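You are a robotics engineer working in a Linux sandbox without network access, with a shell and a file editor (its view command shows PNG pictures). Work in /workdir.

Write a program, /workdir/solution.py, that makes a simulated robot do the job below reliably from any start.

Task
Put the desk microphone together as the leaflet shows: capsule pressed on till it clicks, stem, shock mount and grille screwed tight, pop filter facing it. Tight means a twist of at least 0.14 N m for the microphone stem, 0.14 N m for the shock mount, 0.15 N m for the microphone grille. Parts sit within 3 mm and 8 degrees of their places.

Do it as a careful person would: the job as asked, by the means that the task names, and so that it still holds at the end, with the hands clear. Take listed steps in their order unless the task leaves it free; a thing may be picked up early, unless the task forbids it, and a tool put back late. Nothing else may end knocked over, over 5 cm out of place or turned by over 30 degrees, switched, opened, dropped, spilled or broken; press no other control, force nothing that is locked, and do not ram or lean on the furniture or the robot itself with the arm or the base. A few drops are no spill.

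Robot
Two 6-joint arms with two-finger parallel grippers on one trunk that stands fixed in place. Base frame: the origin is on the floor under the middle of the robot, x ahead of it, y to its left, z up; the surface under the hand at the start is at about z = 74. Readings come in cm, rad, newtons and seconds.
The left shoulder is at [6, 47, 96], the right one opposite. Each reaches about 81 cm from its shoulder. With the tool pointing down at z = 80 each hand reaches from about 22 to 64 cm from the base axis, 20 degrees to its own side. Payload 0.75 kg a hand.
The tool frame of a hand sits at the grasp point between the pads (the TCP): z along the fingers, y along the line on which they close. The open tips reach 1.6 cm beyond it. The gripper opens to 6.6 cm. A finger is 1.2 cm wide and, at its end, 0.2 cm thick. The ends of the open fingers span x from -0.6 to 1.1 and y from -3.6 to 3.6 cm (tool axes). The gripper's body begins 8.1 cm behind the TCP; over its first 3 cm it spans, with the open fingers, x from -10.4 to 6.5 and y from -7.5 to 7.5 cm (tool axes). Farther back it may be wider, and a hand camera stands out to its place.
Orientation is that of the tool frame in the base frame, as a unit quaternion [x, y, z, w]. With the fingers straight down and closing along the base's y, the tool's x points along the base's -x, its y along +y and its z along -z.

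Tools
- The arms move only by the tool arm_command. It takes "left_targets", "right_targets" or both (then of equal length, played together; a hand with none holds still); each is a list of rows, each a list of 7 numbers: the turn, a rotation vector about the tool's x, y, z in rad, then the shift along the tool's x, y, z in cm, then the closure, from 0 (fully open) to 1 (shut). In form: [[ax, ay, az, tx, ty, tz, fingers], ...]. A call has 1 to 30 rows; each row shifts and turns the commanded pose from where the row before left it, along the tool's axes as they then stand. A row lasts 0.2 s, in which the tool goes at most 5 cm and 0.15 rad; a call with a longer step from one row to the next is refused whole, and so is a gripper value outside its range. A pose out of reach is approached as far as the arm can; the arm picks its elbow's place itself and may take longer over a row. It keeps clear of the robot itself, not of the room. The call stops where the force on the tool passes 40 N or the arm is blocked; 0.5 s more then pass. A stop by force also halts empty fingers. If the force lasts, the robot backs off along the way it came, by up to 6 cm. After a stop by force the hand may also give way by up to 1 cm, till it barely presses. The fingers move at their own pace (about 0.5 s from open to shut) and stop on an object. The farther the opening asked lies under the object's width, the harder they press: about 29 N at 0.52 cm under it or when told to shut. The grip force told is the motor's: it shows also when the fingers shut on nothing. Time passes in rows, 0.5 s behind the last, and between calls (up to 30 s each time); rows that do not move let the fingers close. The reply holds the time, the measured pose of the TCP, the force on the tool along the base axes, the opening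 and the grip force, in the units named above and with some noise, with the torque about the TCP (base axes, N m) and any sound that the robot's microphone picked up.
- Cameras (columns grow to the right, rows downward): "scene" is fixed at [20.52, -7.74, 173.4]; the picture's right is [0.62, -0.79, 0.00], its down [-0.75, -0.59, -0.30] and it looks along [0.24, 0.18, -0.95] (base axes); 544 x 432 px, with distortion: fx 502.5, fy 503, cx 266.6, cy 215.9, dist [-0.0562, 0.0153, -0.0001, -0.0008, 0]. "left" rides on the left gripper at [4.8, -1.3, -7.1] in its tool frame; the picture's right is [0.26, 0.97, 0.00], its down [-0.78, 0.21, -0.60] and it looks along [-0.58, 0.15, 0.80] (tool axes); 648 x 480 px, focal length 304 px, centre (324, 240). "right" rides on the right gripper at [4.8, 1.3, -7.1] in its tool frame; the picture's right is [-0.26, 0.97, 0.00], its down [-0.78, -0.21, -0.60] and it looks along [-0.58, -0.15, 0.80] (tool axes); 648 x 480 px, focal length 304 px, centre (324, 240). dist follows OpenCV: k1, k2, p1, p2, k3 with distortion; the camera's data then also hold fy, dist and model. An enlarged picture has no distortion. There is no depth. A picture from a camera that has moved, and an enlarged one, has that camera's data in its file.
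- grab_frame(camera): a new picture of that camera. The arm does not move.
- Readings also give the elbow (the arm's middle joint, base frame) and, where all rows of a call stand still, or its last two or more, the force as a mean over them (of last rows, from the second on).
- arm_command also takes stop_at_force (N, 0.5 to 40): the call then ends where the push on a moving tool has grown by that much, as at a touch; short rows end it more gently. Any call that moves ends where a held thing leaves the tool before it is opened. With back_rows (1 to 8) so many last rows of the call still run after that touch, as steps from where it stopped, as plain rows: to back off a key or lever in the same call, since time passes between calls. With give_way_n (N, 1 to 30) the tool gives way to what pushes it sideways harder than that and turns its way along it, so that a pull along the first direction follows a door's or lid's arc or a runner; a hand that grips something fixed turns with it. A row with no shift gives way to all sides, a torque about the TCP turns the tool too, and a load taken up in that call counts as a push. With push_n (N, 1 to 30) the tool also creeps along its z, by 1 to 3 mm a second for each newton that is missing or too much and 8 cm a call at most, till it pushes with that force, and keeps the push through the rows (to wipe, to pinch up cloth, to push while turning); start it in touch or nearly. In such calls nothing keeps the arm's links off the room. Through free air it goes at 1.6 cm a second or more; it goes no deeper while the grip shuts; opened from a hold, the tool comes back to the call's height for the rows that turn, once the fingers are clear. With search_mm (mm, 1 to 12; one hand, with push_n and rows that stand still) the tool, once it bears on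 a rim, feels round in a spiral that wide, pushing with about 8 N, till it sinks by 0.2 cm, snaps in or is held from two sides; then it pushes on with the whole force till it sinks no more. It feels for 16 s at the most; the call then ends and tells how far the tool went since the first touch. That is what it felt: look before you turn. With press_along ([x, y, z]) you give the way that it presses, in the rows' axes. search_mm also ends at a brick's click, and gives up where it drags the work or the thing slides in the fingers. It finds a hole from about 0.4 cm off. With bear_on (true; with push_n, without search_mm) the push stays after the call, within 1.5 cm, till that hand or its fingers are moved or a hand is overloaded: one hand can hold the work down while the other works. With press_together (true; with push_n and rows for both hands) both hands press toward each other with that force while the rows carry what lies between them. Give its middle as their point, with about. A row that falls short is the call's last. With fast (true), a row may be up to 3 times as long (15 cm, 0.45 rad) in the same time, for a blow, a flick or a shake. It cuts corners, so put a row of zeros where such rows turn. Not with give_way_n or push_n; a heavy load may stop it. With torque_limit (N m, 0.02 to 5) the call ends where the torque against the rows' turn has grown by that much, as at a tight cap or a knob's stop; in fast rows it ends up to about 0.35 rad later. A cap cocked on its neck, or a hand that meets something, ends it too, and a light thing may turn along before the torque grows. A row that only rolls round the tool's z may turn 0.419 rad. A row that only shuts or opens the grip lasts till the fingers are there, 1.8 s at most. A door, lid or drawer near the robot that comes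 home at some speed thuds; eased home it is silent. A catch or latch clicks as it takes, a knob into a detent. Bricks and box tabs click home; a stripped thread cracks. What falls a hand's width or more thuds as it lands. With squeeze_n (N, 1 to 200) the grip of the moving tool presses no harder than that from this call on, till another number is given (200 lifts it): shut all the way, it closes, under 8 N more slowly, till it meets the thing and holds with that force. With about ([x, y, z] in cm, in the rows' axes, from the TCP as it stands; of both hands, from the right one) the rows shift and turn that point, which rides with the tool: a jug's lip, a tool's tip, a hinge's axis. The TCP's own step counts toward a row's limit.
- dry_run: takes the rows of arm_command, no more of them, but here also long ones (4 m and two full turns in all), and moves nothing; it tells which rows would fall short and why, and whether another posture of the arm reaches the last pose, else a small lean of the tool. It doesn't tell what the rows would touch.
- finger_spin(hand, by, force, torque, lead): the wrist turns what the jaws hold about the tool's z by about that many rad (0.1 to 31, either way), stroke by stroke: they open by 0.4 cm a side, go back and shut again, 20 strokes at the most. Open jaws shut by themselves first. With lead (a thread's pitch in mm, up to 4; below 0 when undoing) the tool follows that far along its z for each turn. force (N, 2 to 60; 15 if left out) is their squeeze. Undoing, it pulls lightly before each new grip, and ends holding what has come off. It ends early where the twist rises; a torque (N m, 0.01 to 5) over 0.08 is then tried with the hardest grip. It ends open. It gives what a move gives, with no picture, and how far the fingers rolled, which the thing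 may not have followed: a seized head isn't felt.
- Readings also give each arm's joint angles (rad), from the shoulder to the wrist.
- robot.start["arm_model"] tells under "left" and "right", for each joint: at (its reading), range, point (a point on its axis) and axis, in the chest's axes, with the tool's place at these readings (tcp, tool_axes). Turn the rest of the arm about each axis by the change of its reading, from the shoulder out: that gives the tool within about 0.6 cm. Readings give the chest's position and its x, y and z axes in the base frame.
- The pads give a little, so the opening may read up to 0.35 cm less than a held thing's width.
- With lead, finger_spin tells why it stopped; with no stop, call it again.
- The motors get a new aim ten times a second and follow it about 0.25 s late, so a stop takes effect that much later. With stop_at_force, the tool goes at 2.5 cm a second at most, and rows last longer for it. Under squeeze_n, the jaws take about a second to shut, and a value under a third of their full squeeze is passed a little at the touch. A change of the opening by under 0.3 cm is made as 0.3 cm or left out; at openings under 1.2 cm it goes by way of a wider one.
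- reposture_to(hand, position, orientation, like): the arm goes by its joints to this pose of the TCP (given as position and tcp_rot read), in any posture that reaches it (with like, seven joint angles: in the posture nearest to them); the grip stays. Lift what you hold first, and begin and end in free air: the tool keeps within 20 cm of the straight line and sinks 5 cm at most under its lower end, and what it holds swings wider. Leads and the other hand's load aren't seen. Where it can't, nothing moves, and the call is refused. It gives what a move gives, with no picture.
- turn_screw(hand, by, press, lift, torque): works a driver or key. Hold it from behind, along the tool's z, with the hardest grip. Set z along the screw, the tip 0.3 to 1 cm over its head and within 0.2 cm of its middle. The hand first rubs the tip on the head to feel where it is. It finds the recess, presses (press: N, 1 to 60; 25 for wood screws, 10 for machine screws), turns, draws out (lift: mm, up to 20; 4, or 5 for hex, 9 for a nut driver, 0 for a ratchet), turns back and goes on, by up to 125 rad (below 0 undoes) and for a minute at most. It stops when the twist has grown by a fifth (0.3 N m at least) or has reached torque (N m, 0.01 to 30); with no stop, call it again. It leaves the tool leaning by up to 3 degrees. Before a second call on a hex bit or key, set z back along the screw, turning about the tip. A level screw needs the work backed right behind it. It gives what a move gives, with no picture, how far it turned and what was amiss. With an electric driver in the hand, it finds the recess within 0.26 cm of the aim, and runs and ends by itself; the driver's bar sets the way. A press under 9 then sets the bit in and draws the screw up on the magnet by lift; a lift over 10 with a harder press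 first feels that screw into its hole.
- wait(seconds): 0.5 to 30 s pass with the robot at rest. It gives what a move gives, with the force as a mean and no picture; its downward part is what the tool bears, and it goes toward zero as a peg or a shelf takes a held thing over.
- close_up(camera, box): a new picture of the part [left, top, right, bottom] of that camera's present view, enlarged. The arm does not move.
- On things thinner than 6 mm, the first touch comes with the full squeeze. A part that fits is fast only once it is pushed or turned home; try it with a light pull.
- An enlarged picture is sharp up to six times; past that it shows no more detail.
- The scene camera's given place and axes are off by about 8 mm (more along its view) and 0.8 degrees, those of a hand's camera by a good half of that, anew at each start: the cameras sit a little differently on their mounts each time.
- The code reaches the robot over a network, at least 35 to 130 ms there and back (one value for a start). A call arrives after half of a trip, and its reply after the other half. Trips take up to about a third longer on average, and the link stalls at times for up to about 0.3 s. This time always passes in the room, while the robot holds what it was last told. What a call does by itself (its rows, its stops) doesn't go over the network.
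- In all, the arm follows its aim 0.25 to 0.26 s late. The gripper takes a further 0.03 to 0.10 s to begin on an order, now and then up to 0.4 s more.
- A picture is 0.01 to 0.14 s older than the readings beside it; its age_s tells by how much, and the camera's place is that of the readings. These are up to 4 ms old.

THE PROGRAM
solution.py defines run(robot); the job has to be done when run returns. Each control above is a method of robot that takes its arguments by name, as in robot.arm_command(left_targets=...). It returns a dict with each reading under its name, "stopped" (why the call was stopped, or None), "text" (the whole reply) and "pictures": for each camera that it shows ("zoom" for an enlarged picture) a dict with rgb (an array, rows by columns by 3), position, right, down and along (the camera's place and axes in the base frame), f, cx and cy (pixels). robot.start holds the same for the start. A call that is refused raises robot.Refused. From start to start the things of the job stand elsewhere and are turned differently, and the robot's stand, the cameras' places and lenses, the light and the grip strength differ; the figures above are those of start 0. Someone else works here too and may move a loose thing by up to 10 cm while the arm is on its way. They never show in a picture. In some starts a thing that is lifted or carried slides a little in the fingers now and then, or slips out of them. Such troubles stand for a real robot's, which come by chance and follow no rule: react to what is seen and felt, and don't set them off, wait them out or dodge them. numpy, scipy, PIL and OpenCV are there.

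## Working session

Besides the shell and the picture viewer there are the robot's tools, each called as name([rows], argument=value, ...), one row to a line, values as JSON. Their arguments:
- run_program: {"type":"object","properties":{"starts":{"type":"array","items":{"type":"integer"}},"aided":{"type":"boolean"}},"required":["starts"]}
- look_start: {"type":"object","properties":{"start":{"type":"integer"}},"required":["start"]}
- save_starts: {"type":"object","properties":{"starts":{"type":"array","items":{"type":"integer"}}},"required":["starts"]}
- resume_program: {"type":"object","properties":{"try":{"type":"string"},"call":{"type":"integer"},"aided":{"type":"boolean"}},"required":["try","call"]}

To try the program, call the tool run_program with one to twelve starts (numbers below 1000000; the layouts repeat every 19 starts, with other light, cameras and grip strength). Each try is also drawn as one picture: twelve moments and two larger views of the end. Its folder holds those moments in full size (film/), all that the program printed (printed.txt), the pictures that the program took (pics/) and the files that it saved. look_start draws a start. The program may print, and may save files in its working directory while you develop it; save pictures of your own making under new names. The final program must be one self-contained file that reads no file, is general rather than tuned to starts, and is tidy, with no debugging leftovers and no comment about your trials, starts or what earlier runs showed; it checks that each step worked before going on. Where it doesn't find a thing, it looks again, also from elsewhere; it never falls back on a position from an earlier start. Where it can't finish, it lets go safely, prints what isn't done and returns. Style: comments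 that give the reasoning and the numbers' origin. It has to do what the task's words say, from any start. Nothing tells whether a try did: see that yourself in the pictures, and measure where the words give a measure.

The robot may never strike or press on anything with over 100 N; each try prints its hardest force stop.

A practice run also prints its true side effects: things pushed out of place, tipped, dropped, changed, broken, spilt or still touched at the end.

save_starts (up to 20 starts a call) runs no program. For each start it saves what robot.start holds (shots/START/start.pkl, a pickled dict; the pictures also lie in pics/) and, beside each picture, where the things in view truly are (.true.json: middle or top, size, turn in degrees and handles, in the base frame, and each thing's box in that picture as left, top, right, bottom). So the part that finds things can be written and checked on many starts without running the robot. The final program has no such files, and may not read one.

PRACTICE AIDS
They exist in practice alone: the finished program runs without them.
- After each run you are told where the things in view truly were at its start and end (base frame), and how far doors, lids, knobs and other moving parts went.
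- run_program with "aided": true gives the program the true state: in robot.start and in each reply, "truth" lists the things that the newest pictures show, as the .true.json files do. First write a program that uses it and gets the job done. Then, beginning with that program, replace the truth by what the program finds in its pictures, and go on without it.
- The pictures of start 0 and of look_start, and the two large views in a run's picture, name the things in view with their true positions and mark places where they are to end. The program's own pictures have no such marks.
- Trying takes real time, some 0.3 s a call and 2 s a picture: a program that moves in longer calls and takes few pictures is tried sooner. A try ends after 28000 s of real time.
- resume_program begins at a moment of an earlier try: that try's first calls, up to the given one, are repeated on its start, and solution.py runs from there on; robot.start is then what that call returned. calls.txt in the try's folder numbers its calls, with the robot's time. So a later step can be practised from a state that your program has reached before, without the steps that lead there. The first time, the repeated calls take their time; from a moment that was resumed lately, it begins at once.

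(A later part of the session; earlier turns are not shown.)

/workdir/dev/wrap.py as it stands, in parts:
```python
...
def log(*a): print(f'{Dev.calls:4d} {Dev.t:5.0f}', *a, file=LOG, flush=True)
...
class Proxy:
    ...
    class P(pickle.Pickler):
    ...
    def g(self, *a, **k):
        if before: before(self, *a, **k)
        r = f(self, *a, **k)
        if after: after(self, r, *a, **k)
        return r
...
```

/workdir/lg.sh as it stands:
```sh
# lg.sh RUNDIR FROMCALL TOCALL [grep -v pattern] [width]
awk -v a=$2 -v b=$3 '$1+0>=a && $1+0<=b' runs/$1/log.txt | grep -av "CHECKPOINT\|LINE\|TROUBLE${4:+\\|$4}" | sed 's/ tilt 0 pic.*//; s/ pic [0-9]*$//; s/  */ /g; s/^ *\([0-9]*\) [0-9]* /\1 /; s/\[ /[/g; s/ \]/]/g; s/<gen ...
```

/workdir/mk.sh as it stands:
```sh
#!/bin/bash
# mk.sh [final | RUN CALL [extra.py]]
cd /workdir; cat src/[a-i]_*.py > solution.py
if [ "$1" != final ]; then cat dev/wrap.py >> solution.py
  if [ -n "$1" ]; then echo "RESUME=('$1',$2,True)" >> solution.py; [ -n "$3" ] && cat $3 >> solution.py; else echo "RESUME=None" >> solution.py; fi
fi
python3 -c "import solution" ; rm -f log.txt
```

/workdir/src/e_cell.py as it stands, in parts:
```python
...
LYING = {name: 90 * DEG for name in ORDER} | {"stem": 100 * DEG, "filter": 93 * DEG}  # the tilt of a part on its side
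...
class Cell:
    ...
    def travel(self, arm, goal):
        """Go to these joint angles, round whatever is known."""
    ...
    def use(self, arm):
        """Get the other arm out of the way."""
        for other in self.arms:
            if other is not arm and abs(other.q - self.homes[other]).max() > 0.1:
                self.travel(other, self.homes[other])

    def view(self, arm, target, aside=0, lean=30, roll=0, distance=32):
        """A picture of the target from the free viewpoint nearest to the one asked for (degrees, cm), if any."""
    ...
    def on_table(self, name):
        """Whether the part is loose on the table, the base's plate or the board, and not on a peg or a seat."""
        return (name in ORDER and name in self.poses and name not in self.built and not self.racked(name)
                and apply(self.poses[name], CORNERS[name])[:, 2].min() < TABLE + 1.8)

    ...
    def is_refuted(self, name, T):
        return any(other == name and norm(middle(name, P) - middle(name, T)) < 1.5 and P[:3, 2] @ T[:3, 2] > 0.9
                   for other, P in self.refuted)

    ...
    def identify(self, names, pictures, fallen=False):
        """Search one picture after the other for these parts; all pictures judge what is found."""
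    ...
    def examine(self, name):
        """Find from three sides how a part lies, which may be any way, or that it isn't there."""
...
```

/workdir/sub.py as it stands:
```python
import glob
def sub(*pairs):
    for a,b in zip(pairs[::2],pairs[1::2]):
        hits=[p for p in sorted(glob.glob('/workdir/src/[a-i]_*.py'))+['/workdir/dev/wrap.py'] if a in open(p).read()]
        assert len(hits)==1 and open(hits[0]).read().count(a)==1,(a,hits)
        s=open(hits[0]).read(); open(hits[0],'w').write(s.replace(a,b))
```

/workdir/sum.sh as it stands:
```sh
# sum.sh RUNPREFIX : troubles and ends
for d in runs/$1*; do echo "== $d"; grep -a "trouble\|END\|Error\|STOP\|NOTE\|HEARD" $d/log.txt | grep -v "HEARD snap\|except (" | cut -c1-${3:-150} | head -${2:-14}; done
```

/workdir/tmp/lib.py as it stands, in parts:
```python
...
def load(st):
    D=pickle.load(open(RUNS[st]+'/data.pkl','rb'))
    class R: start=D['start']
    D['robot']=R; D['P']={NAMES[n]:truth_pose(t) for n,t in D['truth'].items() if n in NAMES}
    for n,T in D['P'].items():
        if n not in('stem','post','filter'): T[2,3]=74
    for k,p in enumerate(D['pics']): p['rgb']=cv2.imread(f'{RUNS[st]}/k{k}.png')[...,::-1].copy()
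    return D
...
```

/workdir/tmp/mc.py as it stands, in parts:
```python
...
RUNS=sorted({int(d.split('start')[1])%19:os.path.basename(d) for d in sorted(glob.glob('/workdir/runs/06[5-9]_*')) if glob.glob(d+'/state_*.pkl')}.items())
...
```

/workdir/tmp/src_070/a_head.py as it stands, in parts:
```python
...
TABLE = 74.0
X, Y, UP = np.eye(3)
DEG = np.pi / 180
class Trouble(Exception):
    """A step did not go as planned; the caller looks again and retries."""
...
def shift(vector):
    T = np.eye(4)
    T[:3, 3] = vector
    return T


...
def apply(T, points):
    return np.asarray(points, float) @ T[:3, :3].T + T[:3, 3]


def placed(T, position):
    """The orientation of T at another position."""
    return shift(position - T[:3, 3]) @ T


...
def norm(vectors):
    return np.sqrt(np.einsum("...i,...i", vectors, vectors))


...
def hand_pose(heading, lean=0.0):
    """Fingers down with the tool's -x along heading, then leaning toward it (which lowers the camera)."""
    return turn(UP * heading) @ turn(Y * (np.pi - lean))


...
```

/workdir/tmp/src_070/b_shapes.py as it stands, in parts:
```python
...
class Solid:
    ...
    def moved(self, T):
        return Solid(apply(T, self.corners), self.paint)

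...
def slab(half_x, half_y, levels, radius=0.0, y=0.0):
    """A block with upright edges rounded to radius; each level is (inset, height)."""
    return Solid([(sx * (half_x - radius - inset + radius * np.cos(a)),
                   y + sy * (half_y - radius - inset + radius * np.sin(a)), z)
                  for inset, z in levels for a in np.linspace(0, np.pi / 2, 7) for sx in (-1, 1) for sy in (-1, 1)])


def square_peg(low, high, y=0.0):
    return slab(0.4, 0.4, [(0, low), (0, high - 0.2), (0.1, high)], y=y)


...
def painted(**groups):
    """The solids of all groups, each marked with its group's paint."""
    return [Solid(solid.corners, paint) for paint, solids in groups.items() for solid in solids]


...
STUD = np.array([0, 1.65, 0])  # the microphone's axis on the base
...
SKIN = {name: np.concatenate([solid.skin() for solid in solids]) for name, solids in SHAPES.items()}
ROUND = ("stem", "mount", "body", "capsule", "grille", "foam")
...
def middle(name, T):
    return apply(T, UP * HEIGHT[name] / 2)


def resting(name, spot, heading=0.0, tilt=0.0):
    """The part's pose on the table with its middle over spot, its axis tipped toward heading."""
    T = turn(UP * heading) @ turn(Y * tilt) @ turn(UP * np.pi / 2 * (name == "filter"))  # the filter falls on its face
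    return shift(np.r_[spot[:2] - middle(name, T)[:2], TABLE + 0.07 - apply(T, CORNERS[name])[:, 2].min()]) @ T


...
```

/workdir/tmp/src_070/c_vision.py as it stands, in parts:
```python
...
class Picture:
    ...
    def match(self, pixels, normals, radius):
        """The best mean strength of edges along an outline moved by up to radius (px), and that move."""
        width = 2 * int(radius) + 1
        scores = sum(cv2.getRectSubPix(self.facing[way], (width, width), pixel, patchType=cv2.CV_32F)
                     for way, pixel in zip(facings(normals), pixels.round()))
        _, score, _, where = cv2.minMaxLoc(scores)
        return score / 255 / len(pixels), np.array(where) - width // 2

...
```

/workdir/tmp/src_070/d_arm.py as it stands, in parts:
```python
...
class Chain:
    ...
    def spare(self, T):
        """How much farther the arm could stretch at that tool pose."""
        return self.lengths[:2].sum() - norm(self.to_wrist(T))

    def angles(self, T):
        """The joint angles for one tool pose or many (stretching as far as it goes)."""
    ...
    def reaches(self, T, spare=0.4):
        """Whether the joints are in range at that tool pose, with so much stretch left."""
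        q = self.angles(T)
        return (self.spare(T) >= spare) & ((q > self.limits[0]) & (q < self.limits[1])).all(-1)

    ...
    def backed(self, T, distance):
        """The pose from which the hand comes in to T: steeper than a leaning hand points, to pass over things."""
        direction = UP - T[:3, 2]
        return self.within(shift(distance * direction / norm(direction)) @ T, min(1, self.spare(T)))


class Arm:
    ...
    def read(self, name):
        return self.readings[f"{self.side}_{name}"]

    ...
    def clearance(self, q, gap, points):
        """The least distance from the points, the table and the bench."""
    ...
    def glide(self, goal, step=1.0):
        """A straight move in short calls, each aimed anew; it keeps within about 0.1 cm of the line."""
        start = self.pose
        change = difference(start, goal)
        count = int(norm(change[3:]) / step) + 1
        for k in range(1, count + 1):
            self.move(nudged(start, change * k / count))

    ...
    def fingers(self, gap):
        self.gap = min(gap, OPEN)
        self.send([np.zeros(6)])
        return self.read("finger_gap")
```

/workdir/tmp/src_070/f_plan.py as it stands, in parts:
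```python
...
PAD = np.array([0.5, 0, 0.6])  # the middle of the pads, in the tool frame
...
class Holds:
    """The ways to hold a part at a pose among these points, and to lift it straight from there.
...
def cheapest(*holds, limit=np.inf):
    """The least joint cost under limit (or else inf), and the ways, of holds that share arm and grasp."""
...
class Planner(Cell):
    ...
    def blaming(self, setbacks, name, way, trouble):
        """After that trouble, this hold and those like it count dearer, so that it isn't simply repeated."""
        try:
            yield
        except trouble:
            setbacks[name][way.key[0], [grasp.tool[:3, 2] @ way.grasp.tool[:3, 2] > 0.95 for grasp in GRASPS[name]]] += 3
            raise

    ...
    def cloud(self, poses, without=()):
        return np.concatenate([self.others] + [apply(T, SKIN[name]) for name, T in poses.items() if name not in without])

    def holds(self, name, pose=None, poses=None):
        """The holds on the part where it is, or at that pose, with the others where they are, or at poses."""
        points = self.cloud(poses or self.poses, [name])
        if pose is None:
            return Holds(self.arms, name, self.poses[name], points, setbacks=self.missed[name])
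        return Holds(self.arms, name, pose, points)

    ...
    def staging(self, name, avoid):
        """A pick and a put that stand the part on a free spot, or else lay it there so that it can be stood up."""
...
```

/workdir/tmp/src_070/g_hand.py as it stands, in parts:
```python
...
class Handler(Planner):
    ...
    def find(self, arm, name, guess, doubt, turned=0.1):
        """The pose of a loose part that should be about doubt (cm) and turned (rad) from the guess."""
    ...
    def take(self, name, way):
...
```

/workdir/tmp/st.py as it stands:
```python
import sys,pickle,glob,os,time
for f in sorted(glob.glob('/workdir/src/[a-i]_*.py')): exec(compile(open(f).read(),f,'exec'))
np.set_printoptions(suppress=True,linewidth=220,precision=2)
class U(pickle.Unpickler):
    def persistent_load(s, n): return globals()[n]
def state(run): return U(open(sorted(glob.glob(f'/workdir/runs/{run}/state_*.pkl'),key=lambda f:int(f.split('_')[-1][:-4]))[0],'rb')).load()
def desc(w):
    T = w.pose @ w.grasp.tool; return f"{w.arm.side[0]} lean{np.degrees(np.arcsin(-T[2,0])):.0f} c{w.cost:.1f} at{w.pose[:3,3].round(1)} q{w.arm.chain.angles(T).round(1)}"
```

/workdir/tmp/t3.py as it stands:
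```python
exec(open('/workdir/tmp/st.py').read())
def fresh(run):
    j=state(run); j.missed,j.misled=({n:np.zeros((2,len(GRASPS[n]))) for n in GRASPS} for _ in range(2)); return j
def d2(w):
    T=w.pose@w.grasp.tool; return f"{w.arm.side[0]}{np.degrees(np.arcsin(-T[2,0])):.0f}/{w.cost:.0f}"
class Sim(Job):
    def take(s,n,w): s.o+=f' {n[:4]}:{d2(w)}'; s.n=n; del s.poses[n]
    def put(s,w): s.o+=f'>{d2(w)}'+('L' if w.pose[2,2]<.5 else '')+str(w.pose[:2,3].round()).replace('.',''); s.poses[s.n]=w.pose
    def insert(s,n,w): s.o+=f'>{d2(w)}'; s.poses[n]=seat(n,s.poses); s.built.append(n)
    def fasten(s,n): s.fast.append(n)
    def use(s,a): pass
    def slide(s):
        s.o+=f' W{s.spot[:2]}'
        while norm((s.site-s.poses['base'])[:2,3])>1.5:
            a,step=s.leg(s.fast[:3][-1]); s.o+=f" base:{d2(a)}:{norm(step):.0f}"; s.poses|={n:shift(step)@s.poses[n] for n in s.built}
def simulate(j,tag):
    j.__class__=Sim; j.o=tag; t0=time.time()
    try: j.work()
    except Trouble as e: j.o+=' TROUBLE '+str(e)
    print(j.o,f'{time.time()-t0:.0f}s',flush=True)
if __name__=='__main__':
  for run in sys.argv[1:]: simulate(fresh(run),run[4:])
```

View /workdir/tmp/o.png

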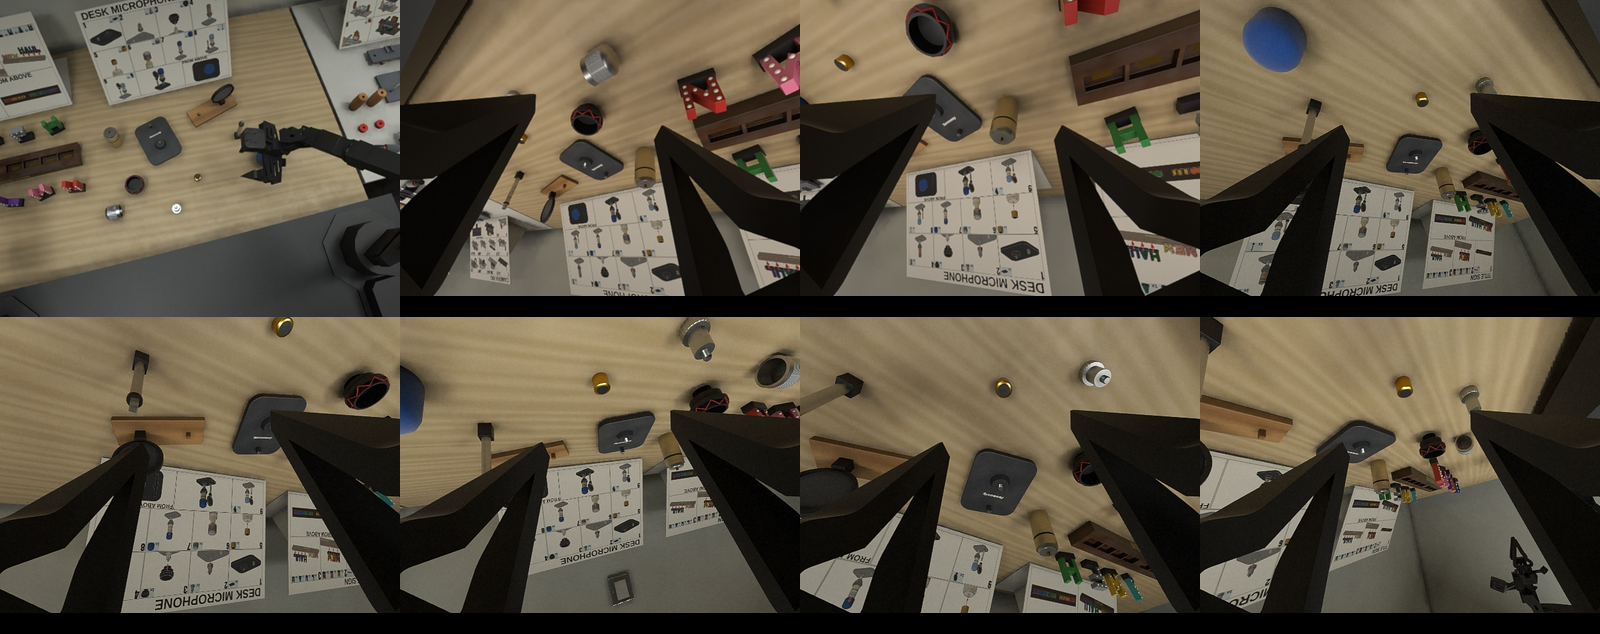

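```bash
cd /workdir; sh lg.sh 069_start39 760 992 "meas\|let go\|lowered\|poses" 170; ls runs/069_start39/fits | awk -F_ '$1>=766 && $1<=790' | grep jpg | tr '\n' ' '; python3 - <<'EOF'
import pickle,glob
f=sorted(glob.glob('/workdir/runs/069_start39/fits/077*find_post.pkl'))[-1]; D=pickle.load(open(f,'rb')); print(f,D['n'],D['truth'].get('board'),D['truth'].get('filter'))
EOF
```

```text
760 examine post [56.08 -22.93 76.02]
766 stance post 90 [0.05 0.06 -0.22] ([56.0, -23.2, 76.1], 122.0, 91)
767 GRIP post r lean-29 c8.8 at[52.9 -18.2 75.9] q[0.2 1. 1.1 0.7 1.1 0.8]
770 find post q0.82 l36 d [-0.3 0.2 0.] [-0.05 0.12 -0.08] err [-0. 0.18 -0.28] tilt 91
774 find post q0.79 l28 d [-0.2 -0.1 0.2] [-0.09 0.01 0.01] err [-0.07 0.19 -0.25] tilt 91
781 !! trouble: the fingers don't get to the post
810 examine post [55.92 -22.99 75.85]
816 stance post 91 [0.11 0.12 -0.26] ([55.8, -23.3, 76.1], 121.0, 91)
817 GRIP post r lean-30 c11.9 at[52.8 -18.2 75.9] q[0.2 1. 1.1 0.7 1.1 0.8]
820 find post q0.75 l35 d [-0.2 -0.1 0.1] [-0.13 0.11 -0.1] err [-0.01 0.23 -0.34] tilt 91
824 find post q0.77 l29 d [-0.1 -0.1 -0.1] [-0.01 0.02 -0.] err [-0.03 0.24 -0.32] tilt 91
831 !! trouble: the fingers don't get to the post
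860 examine post [55.77 -23.05 75.78]
866 stance post 91 [0.02 0.08 -0.18] ([55.7, -23.3, 76.1], 121.0, 91)
867 GRIP post r lean29 c6.6 at[52.7 -18.2 76.] q[0.2 0.9 1.2 0.7 1.1 -2.4]
870 find post q0.79 l32 d [-0.4 -0.1 0.] [0.11 -0.01 -0.12] err [0.13 0.07 -0.26] tilt 91
874 find post q0.92 l30 d [0.1 0.2 -0.1] [0.02 -0.01 0.07] err [0.15 0.05 -0.2] tilt 91
881 !! trouble: the fingers don't get to the post
909 examine post [55.84 -23.24 75.9]
915 stance post 90 [0.1 0.05 -0.16] ([55.6, -23.3, 76.1], 120.0, 91)
916 GRIP post r lean48 c10.2 at[52.7 -18.2 76.] q[0.1 1.1 0.9 0.9 1.4 -2.5]
919 find post q0.84 l40 d [-0. 0. -0.] [0.14 -0.01 -0.01] err [0.24 0.05 -0.18] tilt 91
923 find post q0.92 l29 d [-0.1 0.2 0.] [-0.01 0.03 -0.04] err [0.23 0.07 -0.22] tilt 91
932 gap 1.4
937 PUT r lean-40 c5.2 at[44. -26. 74.] q[0.8 0.7 1.5 -0.6 1.4 -0.8]
953 find post q0.82 l25 d [0.1 0.3 -0.4] [-0.08 -0.3 0.07] err [0.05 -0.11 0.15]
954 !! trouble: no hand can set the filter down anywhere
982 examine post [43.95 -26.31 79.94]
988 stance post 0 [0.03 -0.08 -0.09] ([43.9, -26.2, 79.8], -90.0, 0)
990 RESULT ok post 5 ([43.9, -26.2, 79.8], -90.0, 0) 2.0
990 GRIP foam r lean0 c0.1 at[47.1 -35. 74.] q[0.3 0.6 1.8 0. 0.8 0.6]
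0770_find_post.jpg 0774_find_post.jpg /workdir/runs/069_start39/fits/0774_find_post.pkl 234 {'name': 'peg board', 'centre': [53.9, -20.9, 75.2], 'size': [16.0, 6.0, 2.5], 'yaw': -76.0, 'tilt': 0, 'foot_top_z': [74.0, 76.5]} {'name': 'pop filter', 'centre': [29.6, -24.5, 74.7], 'size': [8.0, 1.8, 10.0], 'yaw': 113.0, 'tilt': 94, 'foot_top_z': [73.5, 75.9]}
```

```bash
cd /workdir; cat > tmp/ed3.py <<'EOF'
from sub import sub
sub('''    "board": painted(wood=[slab(8, 3, [(0, 0.07), (0, 1.08)])]),
''','''    "board": painted(wood=[slab(8, 3, [(0, 0.07), (0, 1.08)])]
                     + [square_peg(1.08, 2.45).moved(shift(x * X)) for x in (-5, 3.5)]),
''',
'''"steel": ((-0.3, 0.2, -0.07), (0.4, 0.16, 0.06))''','''"steel": ((-0.2, 0.22, -0.08), (0.45, 0.17, 0.065))''',
'''        for arm, y in ((self.left, 14), (self.right, -16)):
            self.use(arm)
            for x in (34, 48, 62):
                pictures += self.view(arm, np.array([x, y, TABLE]), aside)
''','''        for arm, spots in ((self.left, ((34, 16), (48, 16), (62, 16), (52, 0))),
                           (self.right, ((34, -2), (34, -18), (48, -18), (62, -18)))):
            self.use(arm)
            for spot in spots:
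                pictures += self.view(arm, np.r_[spot, TABLE], aside)
''',
'''self.identify(missing, pictures[:7], fallen=True)''','''self.identify(missing, pictures[:9], fallen=True)''',
'''else "rack"], pictures[:7])''','''else "rack"], pictures)''',
'''for picture in pictures]) < 0.3:''','''for picture in pictures]) < self.convincing:''',
'''        self.refuted = []  # parts and poses at which a hand has not found them
''','''        self.refuted = []  # parts and poses at which a hand has not found them
        self.convincing = 0.4  # the likeness asked of a part seen from close by; most have over 0.5
''',
'''                self.refuted.clear()  # a look that failed may have been wrong
''','''                self.refuted.clear()  # a look that failed may have been wrong, or too strict
                self.convincing = max(0.25, self.convincing - 0.05)
''',
'''            if score < 0.3 or norm(middle(name, pose) - middle(name, self.poses[name])) > 1.2:
                del self.poses[name]
''','''            doubtful = score < 0.3 or norm(middle(name, pose) - middle(name, self.poses[name])) > 1.2
            if self.on_table(name) and (doubtful or name == self.touched):  # it may have toppled on the spot
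                self.examine(name)
            elif doubtful:
                del self.poses[name]
''',
'''        if self.on_table(self.touched):  # it may have toppled on the spot
            self.examine(self.touched)
''','',
'''                if self.on_table(name):
                    self.examine(name)
''','''                if self.on_table(name):
                    self.missed[name][:] = 0
                    self.examine(name)
''',
'''        if not pictures:
            return

        def promise''','''        if not pictures:
            if self.is_refuted(name, guess):
                del self.poses[name]
            return

        def promise''',
'''class Missed(Trouble):
    """The fingers have not got hold of a part that was seen."""


''','',
'''raise Missed(f"the fingers don't''','''raise Trouble(f"the fingers don't''',
'''raise Missed(f"the fingers have''','''raise Trouble(f"the fingers have''',
'''        self.travel(arm, arm.chain.angles(arm.chain.backed(pose @ tool, 7)))
        pose = self.find(arm, name, pose, 0.8)
        for back in (6.5, 3.5):
            arm.glide(arm.chain.backed(pose @ tool, back), 1.5)
        with self.blaming(self.missed, name, way, Missed):
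''','''        with self.blaming(self.missed, name, way):
            self.travel(arm, arm.chain.angles(arm.chain.backed(pose @ tool, 7)))
            pose = self.find(arm, name, pose, 0.8)
            for back in (6.5, 3.5):
                arm.glide(arm.chain.backed(pose @ tool, back), 1.5)
''',
'''self.blaming(self.misled, name, put, Trouble)''','''self.blaming(self.misled, name, put)''',
'''    def blaming(self, setbacks, name, way, trouble):
        """After that trouble,''','''    def blaming(self, setbacks, name, way):
        """After trouble,''','''        except trouble:''','''        except Trouble:''',
'''        arm.fingers(gap)
        arm.load = None
''','''        arm.fingers(gap)
        if arm.load == "filter":  # fingers that held its foot have the disc over them
            arm.glide(arm.pose @ shift(-2 * UP), 0.7)
        arm.load = None
''',
'''            movable = [name for name in costs if costs[name] < np.inf]
''','''            movable = [name for name in costs if costs[name] < np.inf and moves[name] < 4]
''',
'''            moves[name] += 1
            pick, put = self.staging(name, avoid)
            self.take(name, pick)
            self.put(put)
''','''            pick, put = self.staging(name, avoid)
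            moves[name] += 1 if pick else 4
            if pick:
                self.take(name, pick)
                self.put(put)
''',
'''        if best[1] is None:
            raise Trouble(f"no hand can set the {name} down anywhere")
''','')
EOF
PYTHONPATH=. python3 tmp/ed3.py; ./mk.sh
cat > tmp/q2.py <<'EOF'
exec(open('/workdir/tmp/mc.py').read().split("if __name__")[0])
j=fresh('069_start39'); j.poses['mount']=resting('mount',np.array([75.1,17.6])); simulate(j,'far')
j=fresh('069_start39')
for n in ROUND:
    o=n
    for d in range(64,84,2):
        a=-25*DEG; T=resting(n,j.left.chain.shoulder+d*np.array([np.cos(a),np.sin(a),0]),0,*[LYING[n]][:n=='stem']); c,w=cheapest(Holds(j.arms,n,T,np.zeros((1,3)))); o+=f' {d}:'+(d2(w) if w else '-')
    print(o)
EOF
export OMP_NUM_THREADS=1 OPENBLAS_NUM_THREADS=1; python3 tmp/q2.py
(timeout 500 python3 tmp/mc.py 0 m all 4 > tmp/d0.txt 2>&1 &  timeout 500 python3 tmp/mc.py 1 m all 4 > tmp/d1.txt 2>&1; wait); cat tmp/d0.txt tmp/d1.txt | grep -c OK;  cat tmp/d0.txt tmp/d1.txt | grep -v OK | cut -c1-200
```

```text
429
start23 m23102 mount [64.  2.] h124 t0 TROUBLE no hand can get at the mount 1s
start23 m23103 mount [64.  1.] h124 t0 TROUBLE no hand can get at the mount 1s
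start39 m39303 capsule [63. -0.] h-58 t0 TROUBLE no hand can get at the capsule 1sTraceback (most recent call last):
  File "/workdir/tmp/q2.py", line 1, in <module>
    exec(open('/workdir/tmp/mc.py').read().split("if __name__")[0])
    ~~~~^^^^^^^^^^^^^^^^^^^^^^^^^^^^^^^^^^^^^^^^^^^^^^^^^^^^^^^^^^^
  File "<string>", line 2
    exec(open('/workdir/tmp/t3.py').read().split("
                                                 ^
SyntaxError: unterminated string literal (detected at line 2)
```

```bash
cd /workdir; sed -i "1s/.*/exec(open('\/workdir\/tmp\/mc.py').read().rsplit('if __name__',1)[0])/" tmp/q2.py; python3 tmp/q2.py; grep -ah "is not where it was expected" -B3 -A8 runs/06[4-7]_*/log.txt | grep -a "poses" | wc -l; grep -a "mount\[" runs/069_start39/log.txt | head -2 | grep -ao "mount\[[^]]*\]"; python3 - <<'EOF'
import json,glob
for f in sorted(glob.glob('/workdir/shots/*/pics/*scene.true.json'))[:20]:
    D=json.load(open(f)); D=D if isinstance(D,list) else D.get('things',D)
    print(f.split('/')[3],[(t['name'].split()[-1][:4],round(t['centre'][0]),round(t['centre'][1])) for t in D if ('micro' in t['name'] or 'mount' in t['name'] or 'foam' in t['name']) and 'leaflet' not in t['name'] and t['centre'][0]>59])
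EOF
```

```text
far foam:r-0/0>r0/0[ 41 -29] stem:l0/2>l0/2L[36 24] stem:l50/7>l-50/6[38 22] W[ 37. -12.] base:r10/0:10 stem:l30/2>l30/1 TROUBLE no hand can get at the mount 28s
stem 64:l20/3 66:l20/4 68:l20/8 70:- 72:- 74:- 76:- 78:- 80:- 82:-
mount 64:l30/0 66:l30/1 68:l40/1 70:l40/2 72:l50/3 74:- 76:- 78:- 80:- 82:-
body 64:l30/0 66:l30/1 68:l40/1 70:l40/2 72:l50/3 74:l50/4 76:- 78:- 80:- 82:-
capsule 64:l30/3 66:l30/3 68:l40/4 70:l40/4 72:l50/7 74:- 76:- 78:- 80:- 82:-
grille 64:l30/1 66:l30/1 68:l40/2 70:l40/2 72:l50/3 74:- 76:- 78:- 80:- 82:-
foam 64:l30/0 66:l30/1 68:l40/1 70:l40/2 72:l50/3 74:- 76:- 78:- 80:- 82:-
19
mount[68. 21.]
mount[68. 21.]
0 [('base', 60, 10), ('gril', 60, 28)]
1 [('body', 63, -8), ('moun', 68, 21)]
10 []
11 []
12 []
13 [('base', 60, 8)]
14 [('caps', 61, -5)]
15 []
16 [('stem', 62, 11), ('caps', 64, -15)]
17 [('body', 61, 13)]
18 [('stem', 62, 8)]
2 []
3 []
4 [('moun', 60, 8)]
5 [('stem', 63, 21)]
6 [('base', 59, 6), ('wind', 64, -18)]
7 [('gril', 66, -26)]
8 [('base', 60, 5), ('body', 65, -11), ('gril', 60, 21)]
9 []
```

```bash
cd /workdir; cat > tmp/q3.py <<'EOF'
import pickle,glob,re,numpy as np
for d in sorted(glob.glob('runs/06[0-9]_*')):
    try: L=open(d+'/log.txt',errors='ignore').read().split('\n')
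    except: continue
    for l in L:
        m=re.match(r'\s*(\d+)\s+(\d+) !! trouble: the (\w+) is not where it was exp',l)
        if not m: continue
        f=glob.glob(f'{d}/fits/{int(m[1]):04d}_find_{m[3]}.pkl')
        if not f: continue
        D=pickle.load(open(f[0],'rb')); g=D['guess'][:2,3]; t=None
        for h in sorted(glob.glob(f'{d}/fits/*.pkl')):
            if h>=f[0] and t is None: t=pickle.load(open(h,'rb'))['truth'].get(m[3])
        if t is None: continue
        c=np.array(t['centre'][:2]); r=min(np.hypot(*(c-[6,s*47])) for s in(1,-1))
        print(d[5:],m[1],m[2],m[3],g.round(),c,'moved',np.hypot(*(c-g)).round(1),'reach',r.round(1),'tilt',t['tilt'])
EOF
python3 tmp/q3.py; cat > tmp/q4.py <<'EOF'
exec(open('/workdir/tmp/st.py').read())
j=state('069_start39'); a=j.left; print(a.chain.lengths,a.chain.limits,a.chain.shoulder,a.chain.kink)
for z in (75.5,77.2,78,80):
  for lean in (30,40,50,55,60,65,70):
    best=None
    for d in np.arange(60,82,.1):
        T=placed(hand_pose(0,lean*DEG),np.r_[a.chain.shoulder[:2]+[d,0],z])@shift(-PAD)
        if a.chain.reaches(T,.3): best=d,a.chain.spare(T),a.chain.angles(T),a.clearance(a.chain.angles(T),6.6,np.zeros((1,3)))
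    print(z,lean,best and (round(best[0],1),round(best[1],1),best[2],round(best[3],1)))
EOF
python3 tmp/q4.py | sed 's/np.float64//g'
```

```text
064_start12 637 922 capsule [56. 10.] [52.5  4.5] moved 6.1 reach 63.0 tilt 0
064_start13 298 471 base [49. -8.] [51.6  1.1] moved 9.2 reach 64.7 tilt 0
064_start14 375 670 base [59.  5.] [54.   8.9] moved 5.9 reach 61.3 tilt 0
065_start15 368 604 mount [41. 18.] [40.1 20.3] moved 2.8 reach 43.3 tilt 0
065_start17 445 675 mount [ 43. -10.] [36.1 -0.2] moved 11.6 reach 55.6 tilt 180
065_start17 529 826 mount [36. 11.] [34.6  9.4] moved 2.8 reach 47.2 tilt 0
065_start3 652 981 body [ 37. -15.] [55.3 12.3] moved 33.3 reach 60.3 tilt 0
065_start3 695 1069 body [ 37. -15.] [55.3 12.3] moved 32.8 reach 60.3 tilt 0
065_start3 740 1159 body [ 37. -16.] [55.3 12.3] moved 33.7 reach 60.3 tilt 0
065_start3 852 1345 capsule [30.  8.] [31.4  1.1] moved 7.4 reach 52.5 tilt 0
066_start26 424 734 grille [32. -3.] [ 60.8 -26.3] moved 37.0 reach 58.6 tilt 90
066_start26 528 871 grille [ 60. -27.] [ 57.4 -27. ] moved 3.1 reach 55.2 tilt 180
066_start30 419 642 mount [38. -7.] [38.  -9.2] moved 2.0 reach 49.5 tilt 0
067_start27 1187 2226 capsule [ 50. -32.] [ 49.4 -31.7] moved 0.6 reach 46.0 tilt 90
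067_start27 1233 2325 capsule [31. -3.] [ 49.4 -31.7] moved 33.9 reach 46.0 tilt 90
067_start27 1429 2797 capsule [30. -5.] [ 49.4 -31.7] moved 33.2 reach 46.0 tilt 90
067_start27 1476 2899 capsule [31. -3.] [ 49.4 -31.7] moved 33.8 reach 46.0 tilt 90
067_start27 1632 3307 capsule [ 49. -31.] [ 49.4 -31.7] moved 0.5 reach 46.0 tilt 90
067_start27 1678 3409 capsule [31. -3.] [ 49.4 -31.7] moved 33.8 reach 46.0 tilt 90
067_start27 1895 3936 capsule [ 49. -31.] [ 49.4 -31.7] moved 0.5 reach 46.0 tilt 90
067_start27 1946 4040 capsule [31. -4.] [ 49.4 -31.7] moved 33.5 reach 46.0 tilt 90
067_start28 168 315 base [57.  1.] [51.4 -4.8] moved 7.8 reach 62.0 tilt 0
069_start39 166 325 mount [68. 21.] [75.1 17.6] moved 8.2 reach 75.1 tilt 0
069_start40 323 551 stem [ 53. -35.] [ 58.4 -38.6] moved 6.6 reach 53.1 tilt 0
069_start40 600 987 mount [53.  3.] [53.8  5.1] moved 2.1 reach 63.6 tilt 0
069_start41 83 205 foam [ 38. -23.] [ 40.4 -16.2] moved 7.2 reach 46.2 tilt 2
069_start41 880 1502 mount [ 29. -31.] [ 27.1 -34.5] moved 3.8 reach 24.5 tilt 54
[30.58 30.01 19.97] [[-2.85 -1.77  0.23 -2.85  0.25 -2.85]
 [ 2.85  1.17  2.91  2.85  2.    2.85]] [ 6.01 47.   96.01] 0.19576507412208588
75.5 30 ((68.5), (1.9), array([0.  , 1.17, 0.7 , 0.  , 0.75, 0.  ]), (1.0))
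75.5 40 ((70.8), (2.5), array([0.  , 1.17, 0.77, 0.  , 0.51, 0.  ]), (1.0))
75.5 50 None
75.5 55 None
75.5 60 None
75.5 65 None
75.5 70 None
77.2 30 ((69.0), (1.4), array([0.  , 1.17, 0.63, 0.  , 0.81, 0.  ]), (2.7))
77.2 40 ((71.4), (2.0), array([0.  , 1.17, 0.71, 0.  , 0.57, 0.  ]), (2.7))
77.2 50 ((73.1), (2.7), array([0.  , 1.17, 0.79, 0.  , 0.31, 0.  ]), (2.7))
77.2 55 None
77.2 60 None
77.2 65 None
77.2 70 None
78 30 ((69.1), (1.3), array([0.  , 1.16, 0.62, 0.  , 0.83, 0.  ]), (3.5))
78 40 ((71.6), (1.8), array([0.  , 1.17, 0.68, 0.  , 0.59, 0.  ]), (3.5))
78 50 ((73.4), (2.5), array([0.  , 1.17, 0.77, 0.  , 0.33, 0.  ]), (3.5))
78 55 None
78 60 None
78 65 None
78 70 None
80 30 ((69.5), (0.9), array([0.  , 1.17, 0.54, 0.  , 0.91, 0.  ]), (5.0))
80 40 ((72.1), (1.3), array([0.  , 1.17, 0.62, 0.  , 0.66, 0.  ]), (5.0))
80 50 ((74.1), (1.9), array([0.  , 1.17, 0.7 , 0.  , 0.4 , 0.  ]), (5.0))
80 55 ((74.8), (2.2), array([0.  , 1.17, 0.74, 0.  , 0.27, 0.  ]), (5.0))
80 60 None
80 65 None
80 70 None
```

```bash
cd /workdir; cat > tmp/mb.py <<'EOF'
exec(open('/workdir/tmp/mc.py').read().rsplit('if __name__',1)[0])
for _,run in RUNS:
    j=fresh(run); P=j.poses.pop('base'); pts=j.cloud(j.poses); tree=KDTree(pts[pts[:,2]<TABLE+6][:,:2]); rng=np.random.default_rng(0); R=[]
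    for _ in range(400):
        a=rng.uniform(0,6.3); T=shift(rng.uniform(5,10)*np.array([np.cos(a),np.sin(a),0]))@P
        if tree.query(apply(T,SKIN['base'])[:,:2])[0].min()>1 and len(R)<25:
            j.poses['base']=T; R.append((cheapest(j.holds('base'))[0]<np.inf,min(norm((apply(T,STUD)-a.chain.shoulder)[:2]) for a in j.arms)))
    print(run,P[:2,3].round(),len(R),'fail',[round(r,1) for ok,r in R if not ok],flush=True)
EOF
python3 tmp/mb.py | sed 's/np.float64//g'
```

```text
069_start38 [61. 11.] 25 fail []
069_start39 [43. -3.] 25 fail []
069_start40 [57. -1.] 12 fail []
069_start41 [52. -1.] 25 fail []
067_start23 [56. -5.] 25 fail [(69.6), (68.7), (71.5), (68.7), (69.8)]
067_start24 [58.  2.] 25 fail []
066_start25 [59.  8.] 25 fail []
066_start26 [53. -9.] 25 fail []
067_start27 [60.  5.] 25 fail []
067_start28 [57.  0.] 25 fail []
066_start30 [ 54. -10.] 25 fail []
066_start31 [53. -2.] 25 fail []
068_start32 [61.  8.] 25 fail [(73.7), (73.6)]
068_start33 [59.  5.] 25 fail []
068_start34 [54. -3.] 25 fail []
068_start35 [57. -6.] 25 fail []
068_start36 [50.  0.] 25 fail []
068_start37 [51. -6.] 25 fail []
```

```bash
cd /workdir; ./mk.sh
```

```text
(no output)
```

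run_program(starts=[42,43,44,45,46,48], aided=true)

```text
start 42: the program ran to its end; ended at 1462 s after 1016 calls; force stops 0; side effects: none; picture: runs/070_start42/film.png
truly, at the start (base frame, cm): microphone base middle [55.4, -5.2, 75.6], turned -95.0 degrees; microphone body middle [46.5, 9.6, 78.6], turned 46.0 degrees; foam windshield middle [41.4, -7.8, 76.8], turned 164.0 degrees; pop filter post middle [56.7, -17.4, 81.0], turned -91.0 degrees; pop filter middle [56.5, -25.9, 80.2], turned -91.0 degrees; microphone stem middle [40.7, -25.1, 75.2], turned -80.0 degrees; shock mount middle [60.2, 8.2, 76.2], turned 172.0 degrees; microphone capsule middle [50.1, -25.5, 74.9], turned 136.0 degrees; microphone grille middle [32.6, 4.1, 76.2], turned -2.0 degrees; red sign letter middle [42.5, 26.0, 77.6], turned -98.0 degrees; pink sign letter middle [43.0, 35.5, 77.6], turned -75.0 degrees; peg board middle [56.6, -22.4, 75.2], turned -91.0 degrees; green sign letter middle [63.5, 30.0, 77.6], turned 105.0 degrees; purple sign letter middle [42.5, 45.0, 77.6], turned -102.0 degrees
truly, at the end (base frame, cm): microphone base middle [37.2, -7.0, 75.6], turned -116.0 degrees; microphone body middle [38.7, -7.7, 86.1], turned -2.0 degrees; foam windshield middle [38.7, -7.7, 92.4], turned 129.0 degrees; pop filter post middle [32.7, -4.8, 81.1], turned -114.0 degrees; pop filter middle [32.7, -4.9, 90.5], turned -115.0 degrees; microphone stem middle [38.7, -7.7, 78.5], turned 125.0 degrees; shock mount middle [38.7, -7.7, 82.1], turned 141.0 degrees; microphone grille middle [38.7, -7.7, 91.6], turned -19.0 degrees; pink sign letter middle [43.0, 35.5, 77.6], turned -75.0 degrees; red sign letter middle [42.5, 26.0, 77.6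], turned -98.0 degrees; sign rail middle [53.0, 45.0, 75.5], turned -90.0 degrees; wooden grip middle [48.0, -66.0, 77.7], turned -90.0 degrees; grey sign letter middle [63.0, 40.0, 77.6], turned -85.0 degrees

start 43: the program ran to its end; ended at 1848 s after 1337 calls; force stops 0; side effects: none; picture: runs/070_start43/film.png
truly, at the start (base frame, cm): microphone base middle [57.2, 2.5, 75.6], turned 179.0 degrees; microphone body middle [46.3, 17.9, 78.6], turned -167.0 degrees; foam windshield middle [30.7, -17.6, 76.8], turned -76.0 degrees; pop filter post middle [52.4, -12.8, 81.0], turned -68.0 degrees; pop filter middle [55.5, -20.7, 80.2], turned -68.0 degrees; microphone stem middle [63.2, 21.4, 75.2], turned -177.0 degrees; shock mount middle [28.3, -6.6, 76.2], turned 103.0 degrees; microphone capsule middle [46.7, 7.8, 74.9], turned -121.0 degrees; microphone grille middle [39.9, 2.7, 76.2], turned 67.0 degrees; red sign letter middle [42.5, 26.0, 77.6], turned -98.0 degrees; peg board middle [54.2, -17.4, 75.2], turned -68.0 degrees; pink sign letter middle [43.0, 35.5, 77.6], turned -75.0 degrees; green sign letter middle [63.5, 30.0, 77.6], turned 105.0 degrees; microphone leaflet middle [75.7, -11.3, 87.3], turned -89.0 degrees
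truly, at the end (base frame, cm): microphone base middle [33.4, -6.8, 75.6], turned 134.0 degrees; microphone body middle [32.2, -8.0, 86.1], turned 157.0 degrees; foam windshield middle [32.2, -8.0, 92.4], turned -39.0 degrees; pop filter post middle [36.9, -3.4, 81.1], turned 134.0 degrees; pop filter middle [36.9, -3.4, 90.5], turned -46.0 degrees; shock mount middle [32.2, -8.0, 82.1], turned 83.0 degrees; microphone grille middle [32.2, -8.0, 91.6], turned 64.0 degrees; purple sign letter middle [42.5, 45.0, 77.6], turned -102.0 degrees; orange sign letter middle [43.0, 54.5, 77.6], turned 80.0 degrees; pink sign letter middle [43.0, 35.5, 77.6], turned -75.0 degrees; blue sign letter middle [42.5, 64.0, 77.6], turned -80.0 degrees; red sign letter middle [42.5, 26.0, 77.6], turned -98.0 degrees; sign rail middle [53.0, 45.0, 75.5], turned -90.0 degrees; wooden grip middle [48.0, -66.0, 77.7], turned -90.0 degrees; grey sign letter middle [63.0, 40.0, 77.6], turned -85.0 degrees; yellow sign letter middle [63.5, 50.0, 77.6], turned -78.0 degrees
Looking again: the right hand was stopped on its way.

start 44: the program ran to its end; ended at 1413 s after 1016 calls; force stops 0; side effects: none; picture: runs/070_start44/film.png
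truly, at the start (base frame, cm): microphone base middle [59.1, 6.3, 75.6], turned 90.0 degrees; microphone body middle [34.4, 29.4, 78.6], turned 179.0 degrees; foam windshield middle [64.1, -18.4, 76.8], turned 171.0 degrees; pop filter post middle [54.7, -8.7, 81.0], turned -114.0 degrees; pop filter middle [51.2, -16.5, 80.2], turned -114.0 degrees; microphone stem middle [42.3, 4.9, 75.2], turned -173.0 degrees; shock mount middle [58.9, 19.3, 76.2], turned -32.0 degrees; microphone capsule middle [48.7, 25.4, 74.9], turned 28.0 degrees; microphone grille middle [42.6, 19.4, 76.2], turned 179.0 degrees; red sign letter middle [42.5, 36.0, 77.6], turned -98.0 degrees; pink sign letter middle [43.0, 45.5, 77.6], turned -75.0 degrees; peg board middle [52.6, -13.3, 75.2], turned -114.0 degrees; green sign letter middle [63.5, 40.0, 77.6], turned 105.0 degrees; purple sign letter middle [42.5, 55.0, 77.6], turned -102.0 degrees; microphone leaflet middle [79.2, 6.3, 87.3], turned -90.0 degrees
truly, at the end (base frame, cm): microphone base middle [31.7, -0.5, 75.6], turned 100.0 degrees; microphone body middle [30.0, -0.7, 86.1], turned 150.0 degrees; foam windshield middle [30.0, -0.7, 92.4], turned -167.0 degrees; pop filter post middle [36.6, 0.4, 81.1], turned 10.0 degrees; pop filter middle [36.5, 0.4, 90.5], turned -81.0 degrees; shock mount middle [30.0, -0.8, 82.1], turned -75.0 degrees; microphone grille middle [30.0, -0.7, 91.6], turned 159.0 degrees; pink sign letter middle [43.0, 45.5, 77.6], turned -75.0 degrees; red sign letter middle [42.5, 36.0, 77.6], turned -98.0 degrees; purple sign letter middle [42.5, 55.0, 77.6], turned -102.0 degrees; wooden grip middle [48.0, -56.0, 77.7], turned -90.0 degrees; sign rail middle [53.0, 55.0, 75.5], turned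 -90.0 degrees; grey sign letter middle [63.0, 50.0, 77.6], turned -85.0 degrees; green sign letter middle [63.5, 40.0, 77.6], turned 105.0 degrees

start 45: the program ran to its end; ended at 1450 s after 1023 calls; force stops 0; side effects: none; picture: runs/070_start45/film.png
truly, at the start (base frame, cm): microphone base middle [52.6, -8.2, 75.6], turned -82.0 degrees; microphone body middle [57.4, 11.8, 78.6], turned -39.0 degrees; foam windshield middle [39.6, -20.7, 76.8], turned 145.0 degrees; pop filter post middle [55.5, -22.4, 81.0], turned -88.0 degrees; pop filter middle [55.7, -30.9, 80.2], turned -88.0 degrees; microphone stem middle [50.4, 11.0, 75.2], turned -110.0 degrees; shock mount middle [38.9, 6.9, 76.2], turned -66.0 degrees; microphone capsule middle [45.9, -33.3, 74.9], turned 72.0 degrees; microphone grille middle [65.7, -25.5, 76.2], turned 90.0 degrees; blue sign letter middle [42.5, 59.0, 77.6], turned -80.0 degrees; orange sign letter middle [43.0, 49.5, 77.6], turned 80.0 degrees; peg board middle [55.6, -27.4, 75.2], turned -88.0 degrees; purple sign letter middle [42.5, 40.0, 77.6], turned -102.0 degrees; teal sign letter middle [63.0, 55.0, 77.6], turned -105.0 degrees; sign rail middle [53.0, 40.0, 75.5], turned -90.0 degrees; yellow sign letter middle [63.5, 45.0, 77.6], turned -78.0 degrees
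truly, at the end (base frame, cm): microphone base middle [36.8, -7.6, 75.6], turned -85.0 degrees; microphone body middle [38.4, -7.5, 86.1], turned -86.0 degrees; foam windshield middle [38.4, -7.5, 92.4], turned 140.0 degrees; pop filter post middle [31.9, -8.0, 81.1], turned -85.0 degrees; pop filter middle [31.9, -8.0, 90.5], turned -85.0 degrees; shock mount middle [38.5, -7.5, 82.1], turned -89.0 degrees; microphone grille middle [38.4, -7.5, 91.6], turned 79.0 degrees; orange sign letter middle [43.0, 49.5, 77.6], turned 80.0 degrees; purple sign letter middle [42.5, 40.0, 77.6], turned -102.0 degrees; pink sign letter middle [43.0, 30.5, 77.6], turned -75.0 degrees; sign rail middle [53.0, 40.0, 75.5], turned -90.0 degrees; red sign letter middle [42.5, 21.0, 77.6], turned -98.0 degrees; wooden grip middle [48.0, -71.0, 77.7], turned -90.0 degrees; peg board middle [55.5, -27.5, 75.2], turned -88.0 degrees

start 46: the program ran to its end; ended at 1620 s after 1091 calls; force stops 0; side effects: none; picture: runs/070_start46/film.png
truly, at the start (base frame, cm): microphone base middle [59.7, 5.0, 75.6], turned 93.0 degrees; microphone body middle [65.4, -10.7, 78.6], turned 140.0 degrees; foam windshield middle [36.9, 10.3, 76.8], turned 161.0 degrees; pop filter post middle [55.0, -9.5, 81.0], turned -102.0 degrees; pop filter middle [53.2, -17.9, 80.2], turned -102.0 degrees; microphone stem middle [30.6, 22.2, 75.2], turned -166.0 degrees; shock mount middle [38.8, 21.4, 76.2], turned -73.0 degrees; microphone capsule middle [48.0, 20.4, 74.9], turned 83.0 degrees; microphone grille middle [59.9, 20.8, 76.2], turned -119.0 degrees; wooden grip middle [48.0, -56.0, 77.7], turned -90.0 degrees; red sign letter middle [42.5, 36.0, 77.6], turned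 -98.0 degrees; pink sign letter middle [43.0, 45.5, 77.6], turned -75.0 degrees; green sign letter middle [63.5, 40.0, 77.6], turned 105.0 degrees; purple sign letter middle [42.5, 55.0, 77.6], turned -102.0 degrees
truly, at the end (base frame, cm): microphone base middle [34.5, -2.3, 75.6], turned 110.0 degrees; microphone body middle [32.9, -2.9, 86.1], turned 166.0 degrees; foam windshield middle [32.9, -3.0, 92.4], turned 119.0 degrees; pop filter post middle [39.2, -0.6, 81.1], turned 19.0 degrees; pop filter middle [39.2, -0.6, 90.5], turned -71.0 degrees; shock mount middle [33.0, -2.9, 82.1], turned -109.0 degrees; pink sign letter middle [43.0, 45.5, 77.6], turned -75.0 degrees; purple sign letter middle [42.5, 55.0, 77.6], turned -102.0 degrees; red sign letter middle [42.5, 36.0, 77.6], turned -98.0 degrees; wooden grip middle [48.0, -56.0, 77.7], turned -90.0 degrees; sign rail middle [53.0, 55.0, 75.5], turned -90.0 degrees; grey sign letter middle [63.0, 50.0, 77.6], turned -85.0 degrees
Looking again: the foam is not where it was expected.

start 48: the program ran to its end; ended at 1816 s after 1208 calls; force stops 0; side effects: none; picture: runs/070_start48/film.png
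truly, at the start (base frame, cm): microphone base middle [52.1, 10.1, 75.6], turned -90.0 degrees; microphone body middle [37.2, 28.1, 78.6], turned -22.0 degrees; foam windshield middle [47.3, -10.2, 76.8], turned 128.0 degrees; pop filter post middle [57.2, -6.4, 81.0], turned -80.0 degrees; pop filter middle [58.7, -14.7, 80.2], turned -80.0 degrees; microphone stem middle [47.3, 26.3, 75.2], turned -63.0 degrees; shock mount middle [37.4, 19.3, 76.2], turned 102.0 degrees; microphone capsule middle [40.9, 9.3, 74.9], turned 27.0 degrees; microphone grille middle [40.2, 3.5, 76.2], turned 155.0 degrees; red sign letter middle [42.5, 36.0, 77.6], turned -98.0 degrees; pink sign letter middle [43.0, 45.5, 77.6], turned -75.0 degrees; peg board middle [58.1, -11.3, 75.2], turned -80.0 degrees
truly, at the end (base frame, cm): microphone base middle [35.3, -3.2, 75.6], turned -96.0 degrees; microphone body middle [36.9, -3.4, 86.1], turned -103.0 degrees; foam windshield middle [36.9, -3.3, 92.4], turned 121.0 degrees; pop filter post middle [30.4, -2.7, 81.1], turned -96.0 degrees; pop filter middle [30.4, -2.7, 90.5], turned -96.0 degrees; microphone stem middle [37.0, -3.4, 78.5], turned -35.0 degrees; shock mount middle [37.0, -3.4, 82.1], turned 5.0 degrees; pink sign letter middle [43.0, 45.5, 77.6], turned -75.0 degrees; purple sign letter middle [42.5, 55.0, 77.6], turned -102.0 degrees; red sign letter middle [42.5, 36.0, 77.6], turned -98.0 degrees; orange sign letter middle [43.0, 64.5, 77.6], turned 80.0 degrees; sign rail middle [53.0, 55.0, 75.5], turned -90.0 degrees; blue sign letter middle [42.5, 74.0, 77.6], turned -80.0 degrees; grey sign letter middle [63.0, 50.0, 77.6], turned -85.0 degrees
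Looking again: the left hand was stopped on its way.
Looking again: the fingers don't get to the post.
```

```bash
cd /workdir; sh sum.sh 070 12 170; grep -a "stance\|colour" runs/070_*/log.txt | cut -c1-140
```

```text
== runs/070_start42
  96   215    STOP stopped in row 1 (right hand): the held thing left the tool; the commanded pose is now the measured one
 876  1277    STOP stopped in row 1 (right hand): the held thing left the tool; the commanded pose is now the measured one
1016  1462 END ['base', 'stem', 'mount', 'body', 'capsule', 'grille', 'foam', 'post', 'filter'] cpu 227 real 1083 mem 500
== runs/070_start43
 394   609    STOP stopped in row 4 (right hand): the held thing left the tool; the commanded pose is now the measured one
 394   609 !! trouble: the right hand was stopped on its way
 430   666 !! trouble: the stem is not on its seat
 434   681 !! trouble: the stem is not on its seat
 438   695 !! trouble: the stem is not on its seat
1152  1630    STOP stopped in row 1 (right hand): the held thing left the tool; the commanded pose is now the measured one
1337  1848 END ['base', 'stem', 'mount', 'body', 'capsule', 'grille', 'foam', 'post', 'filter'] cpu 319 real 1367 mem 527
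== runs/070_start44
 870  1239    STOP stopped in row 1 (right hand): the held thing left the tool; the commanded pose is now the measured one
1016  1413 END ['base', 'stem', 'mount', 'body', 'capsule', 'grille', 'foam', 'post', 'filter'] cpu 220 real 1052 mem 499
== runs/070_start45
 873  1269    STOP stopped in row 1 (right hand): the held thing left the tool; the commanded pose is now the measured one
1023  1450 END ['base', 'stem', 'mount', 'body', 'capsule', 'grille', 'foam', 'post', 'filter'] cpu 252 real 1110 mem 541
== runs/070_start46
 872  1301 !! trouble: the foam is not where it was expected
1091  1620 END ['base', 'stem', 'mount', 'body', 'capsule', 'grille', 'foam', 'post', 'filter'] cpu 255 real 1195 mem 515
== runs/070_start48
 216   399    STOP stopped in row 4 (left hand): the held thing left the tool; the commanded pose is now the measured one
 216   399 !! trouble: the left hand was stopped on its way
 998  1532    STOP stopped in row 1 (right hand): the held thing left the tool; the commanded pose is now the measured one
1047  1587 !! trouble: the fingers don't get to the post
1208  1816 END ['base', 'stem', 'mount', 'body', 'capsule', 'grille', 'foam', 'post', 'filter'] cpu 272 real 1281 mem 499
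runs/070_start43/log.txt: 444   707    stance stem 1 [ 0.24 -0.28 -0.29] ([44.2, -17.2, 76.3], 103.0, 0)
runs/070_start46/log.txt: 912  1368    stance foam REFUTED ([30.4, 7.9, 76.8], 164.0, 0)
runs/070_start46/log.txt: 920  1400    stance foam 1 [ 0.61 -0.34 -0.11] ([30.4, 7.9, 76.8], 164.0, 0)
runs/070_start48/log.txt: 257   479    stance stem 1 [ 0.24 -0.12 -0.17] ([57.7, 25.0, 76.3], -1.0, 0)
runs/070_start48/log.txt:1084  1657    colour foam 0.9
```

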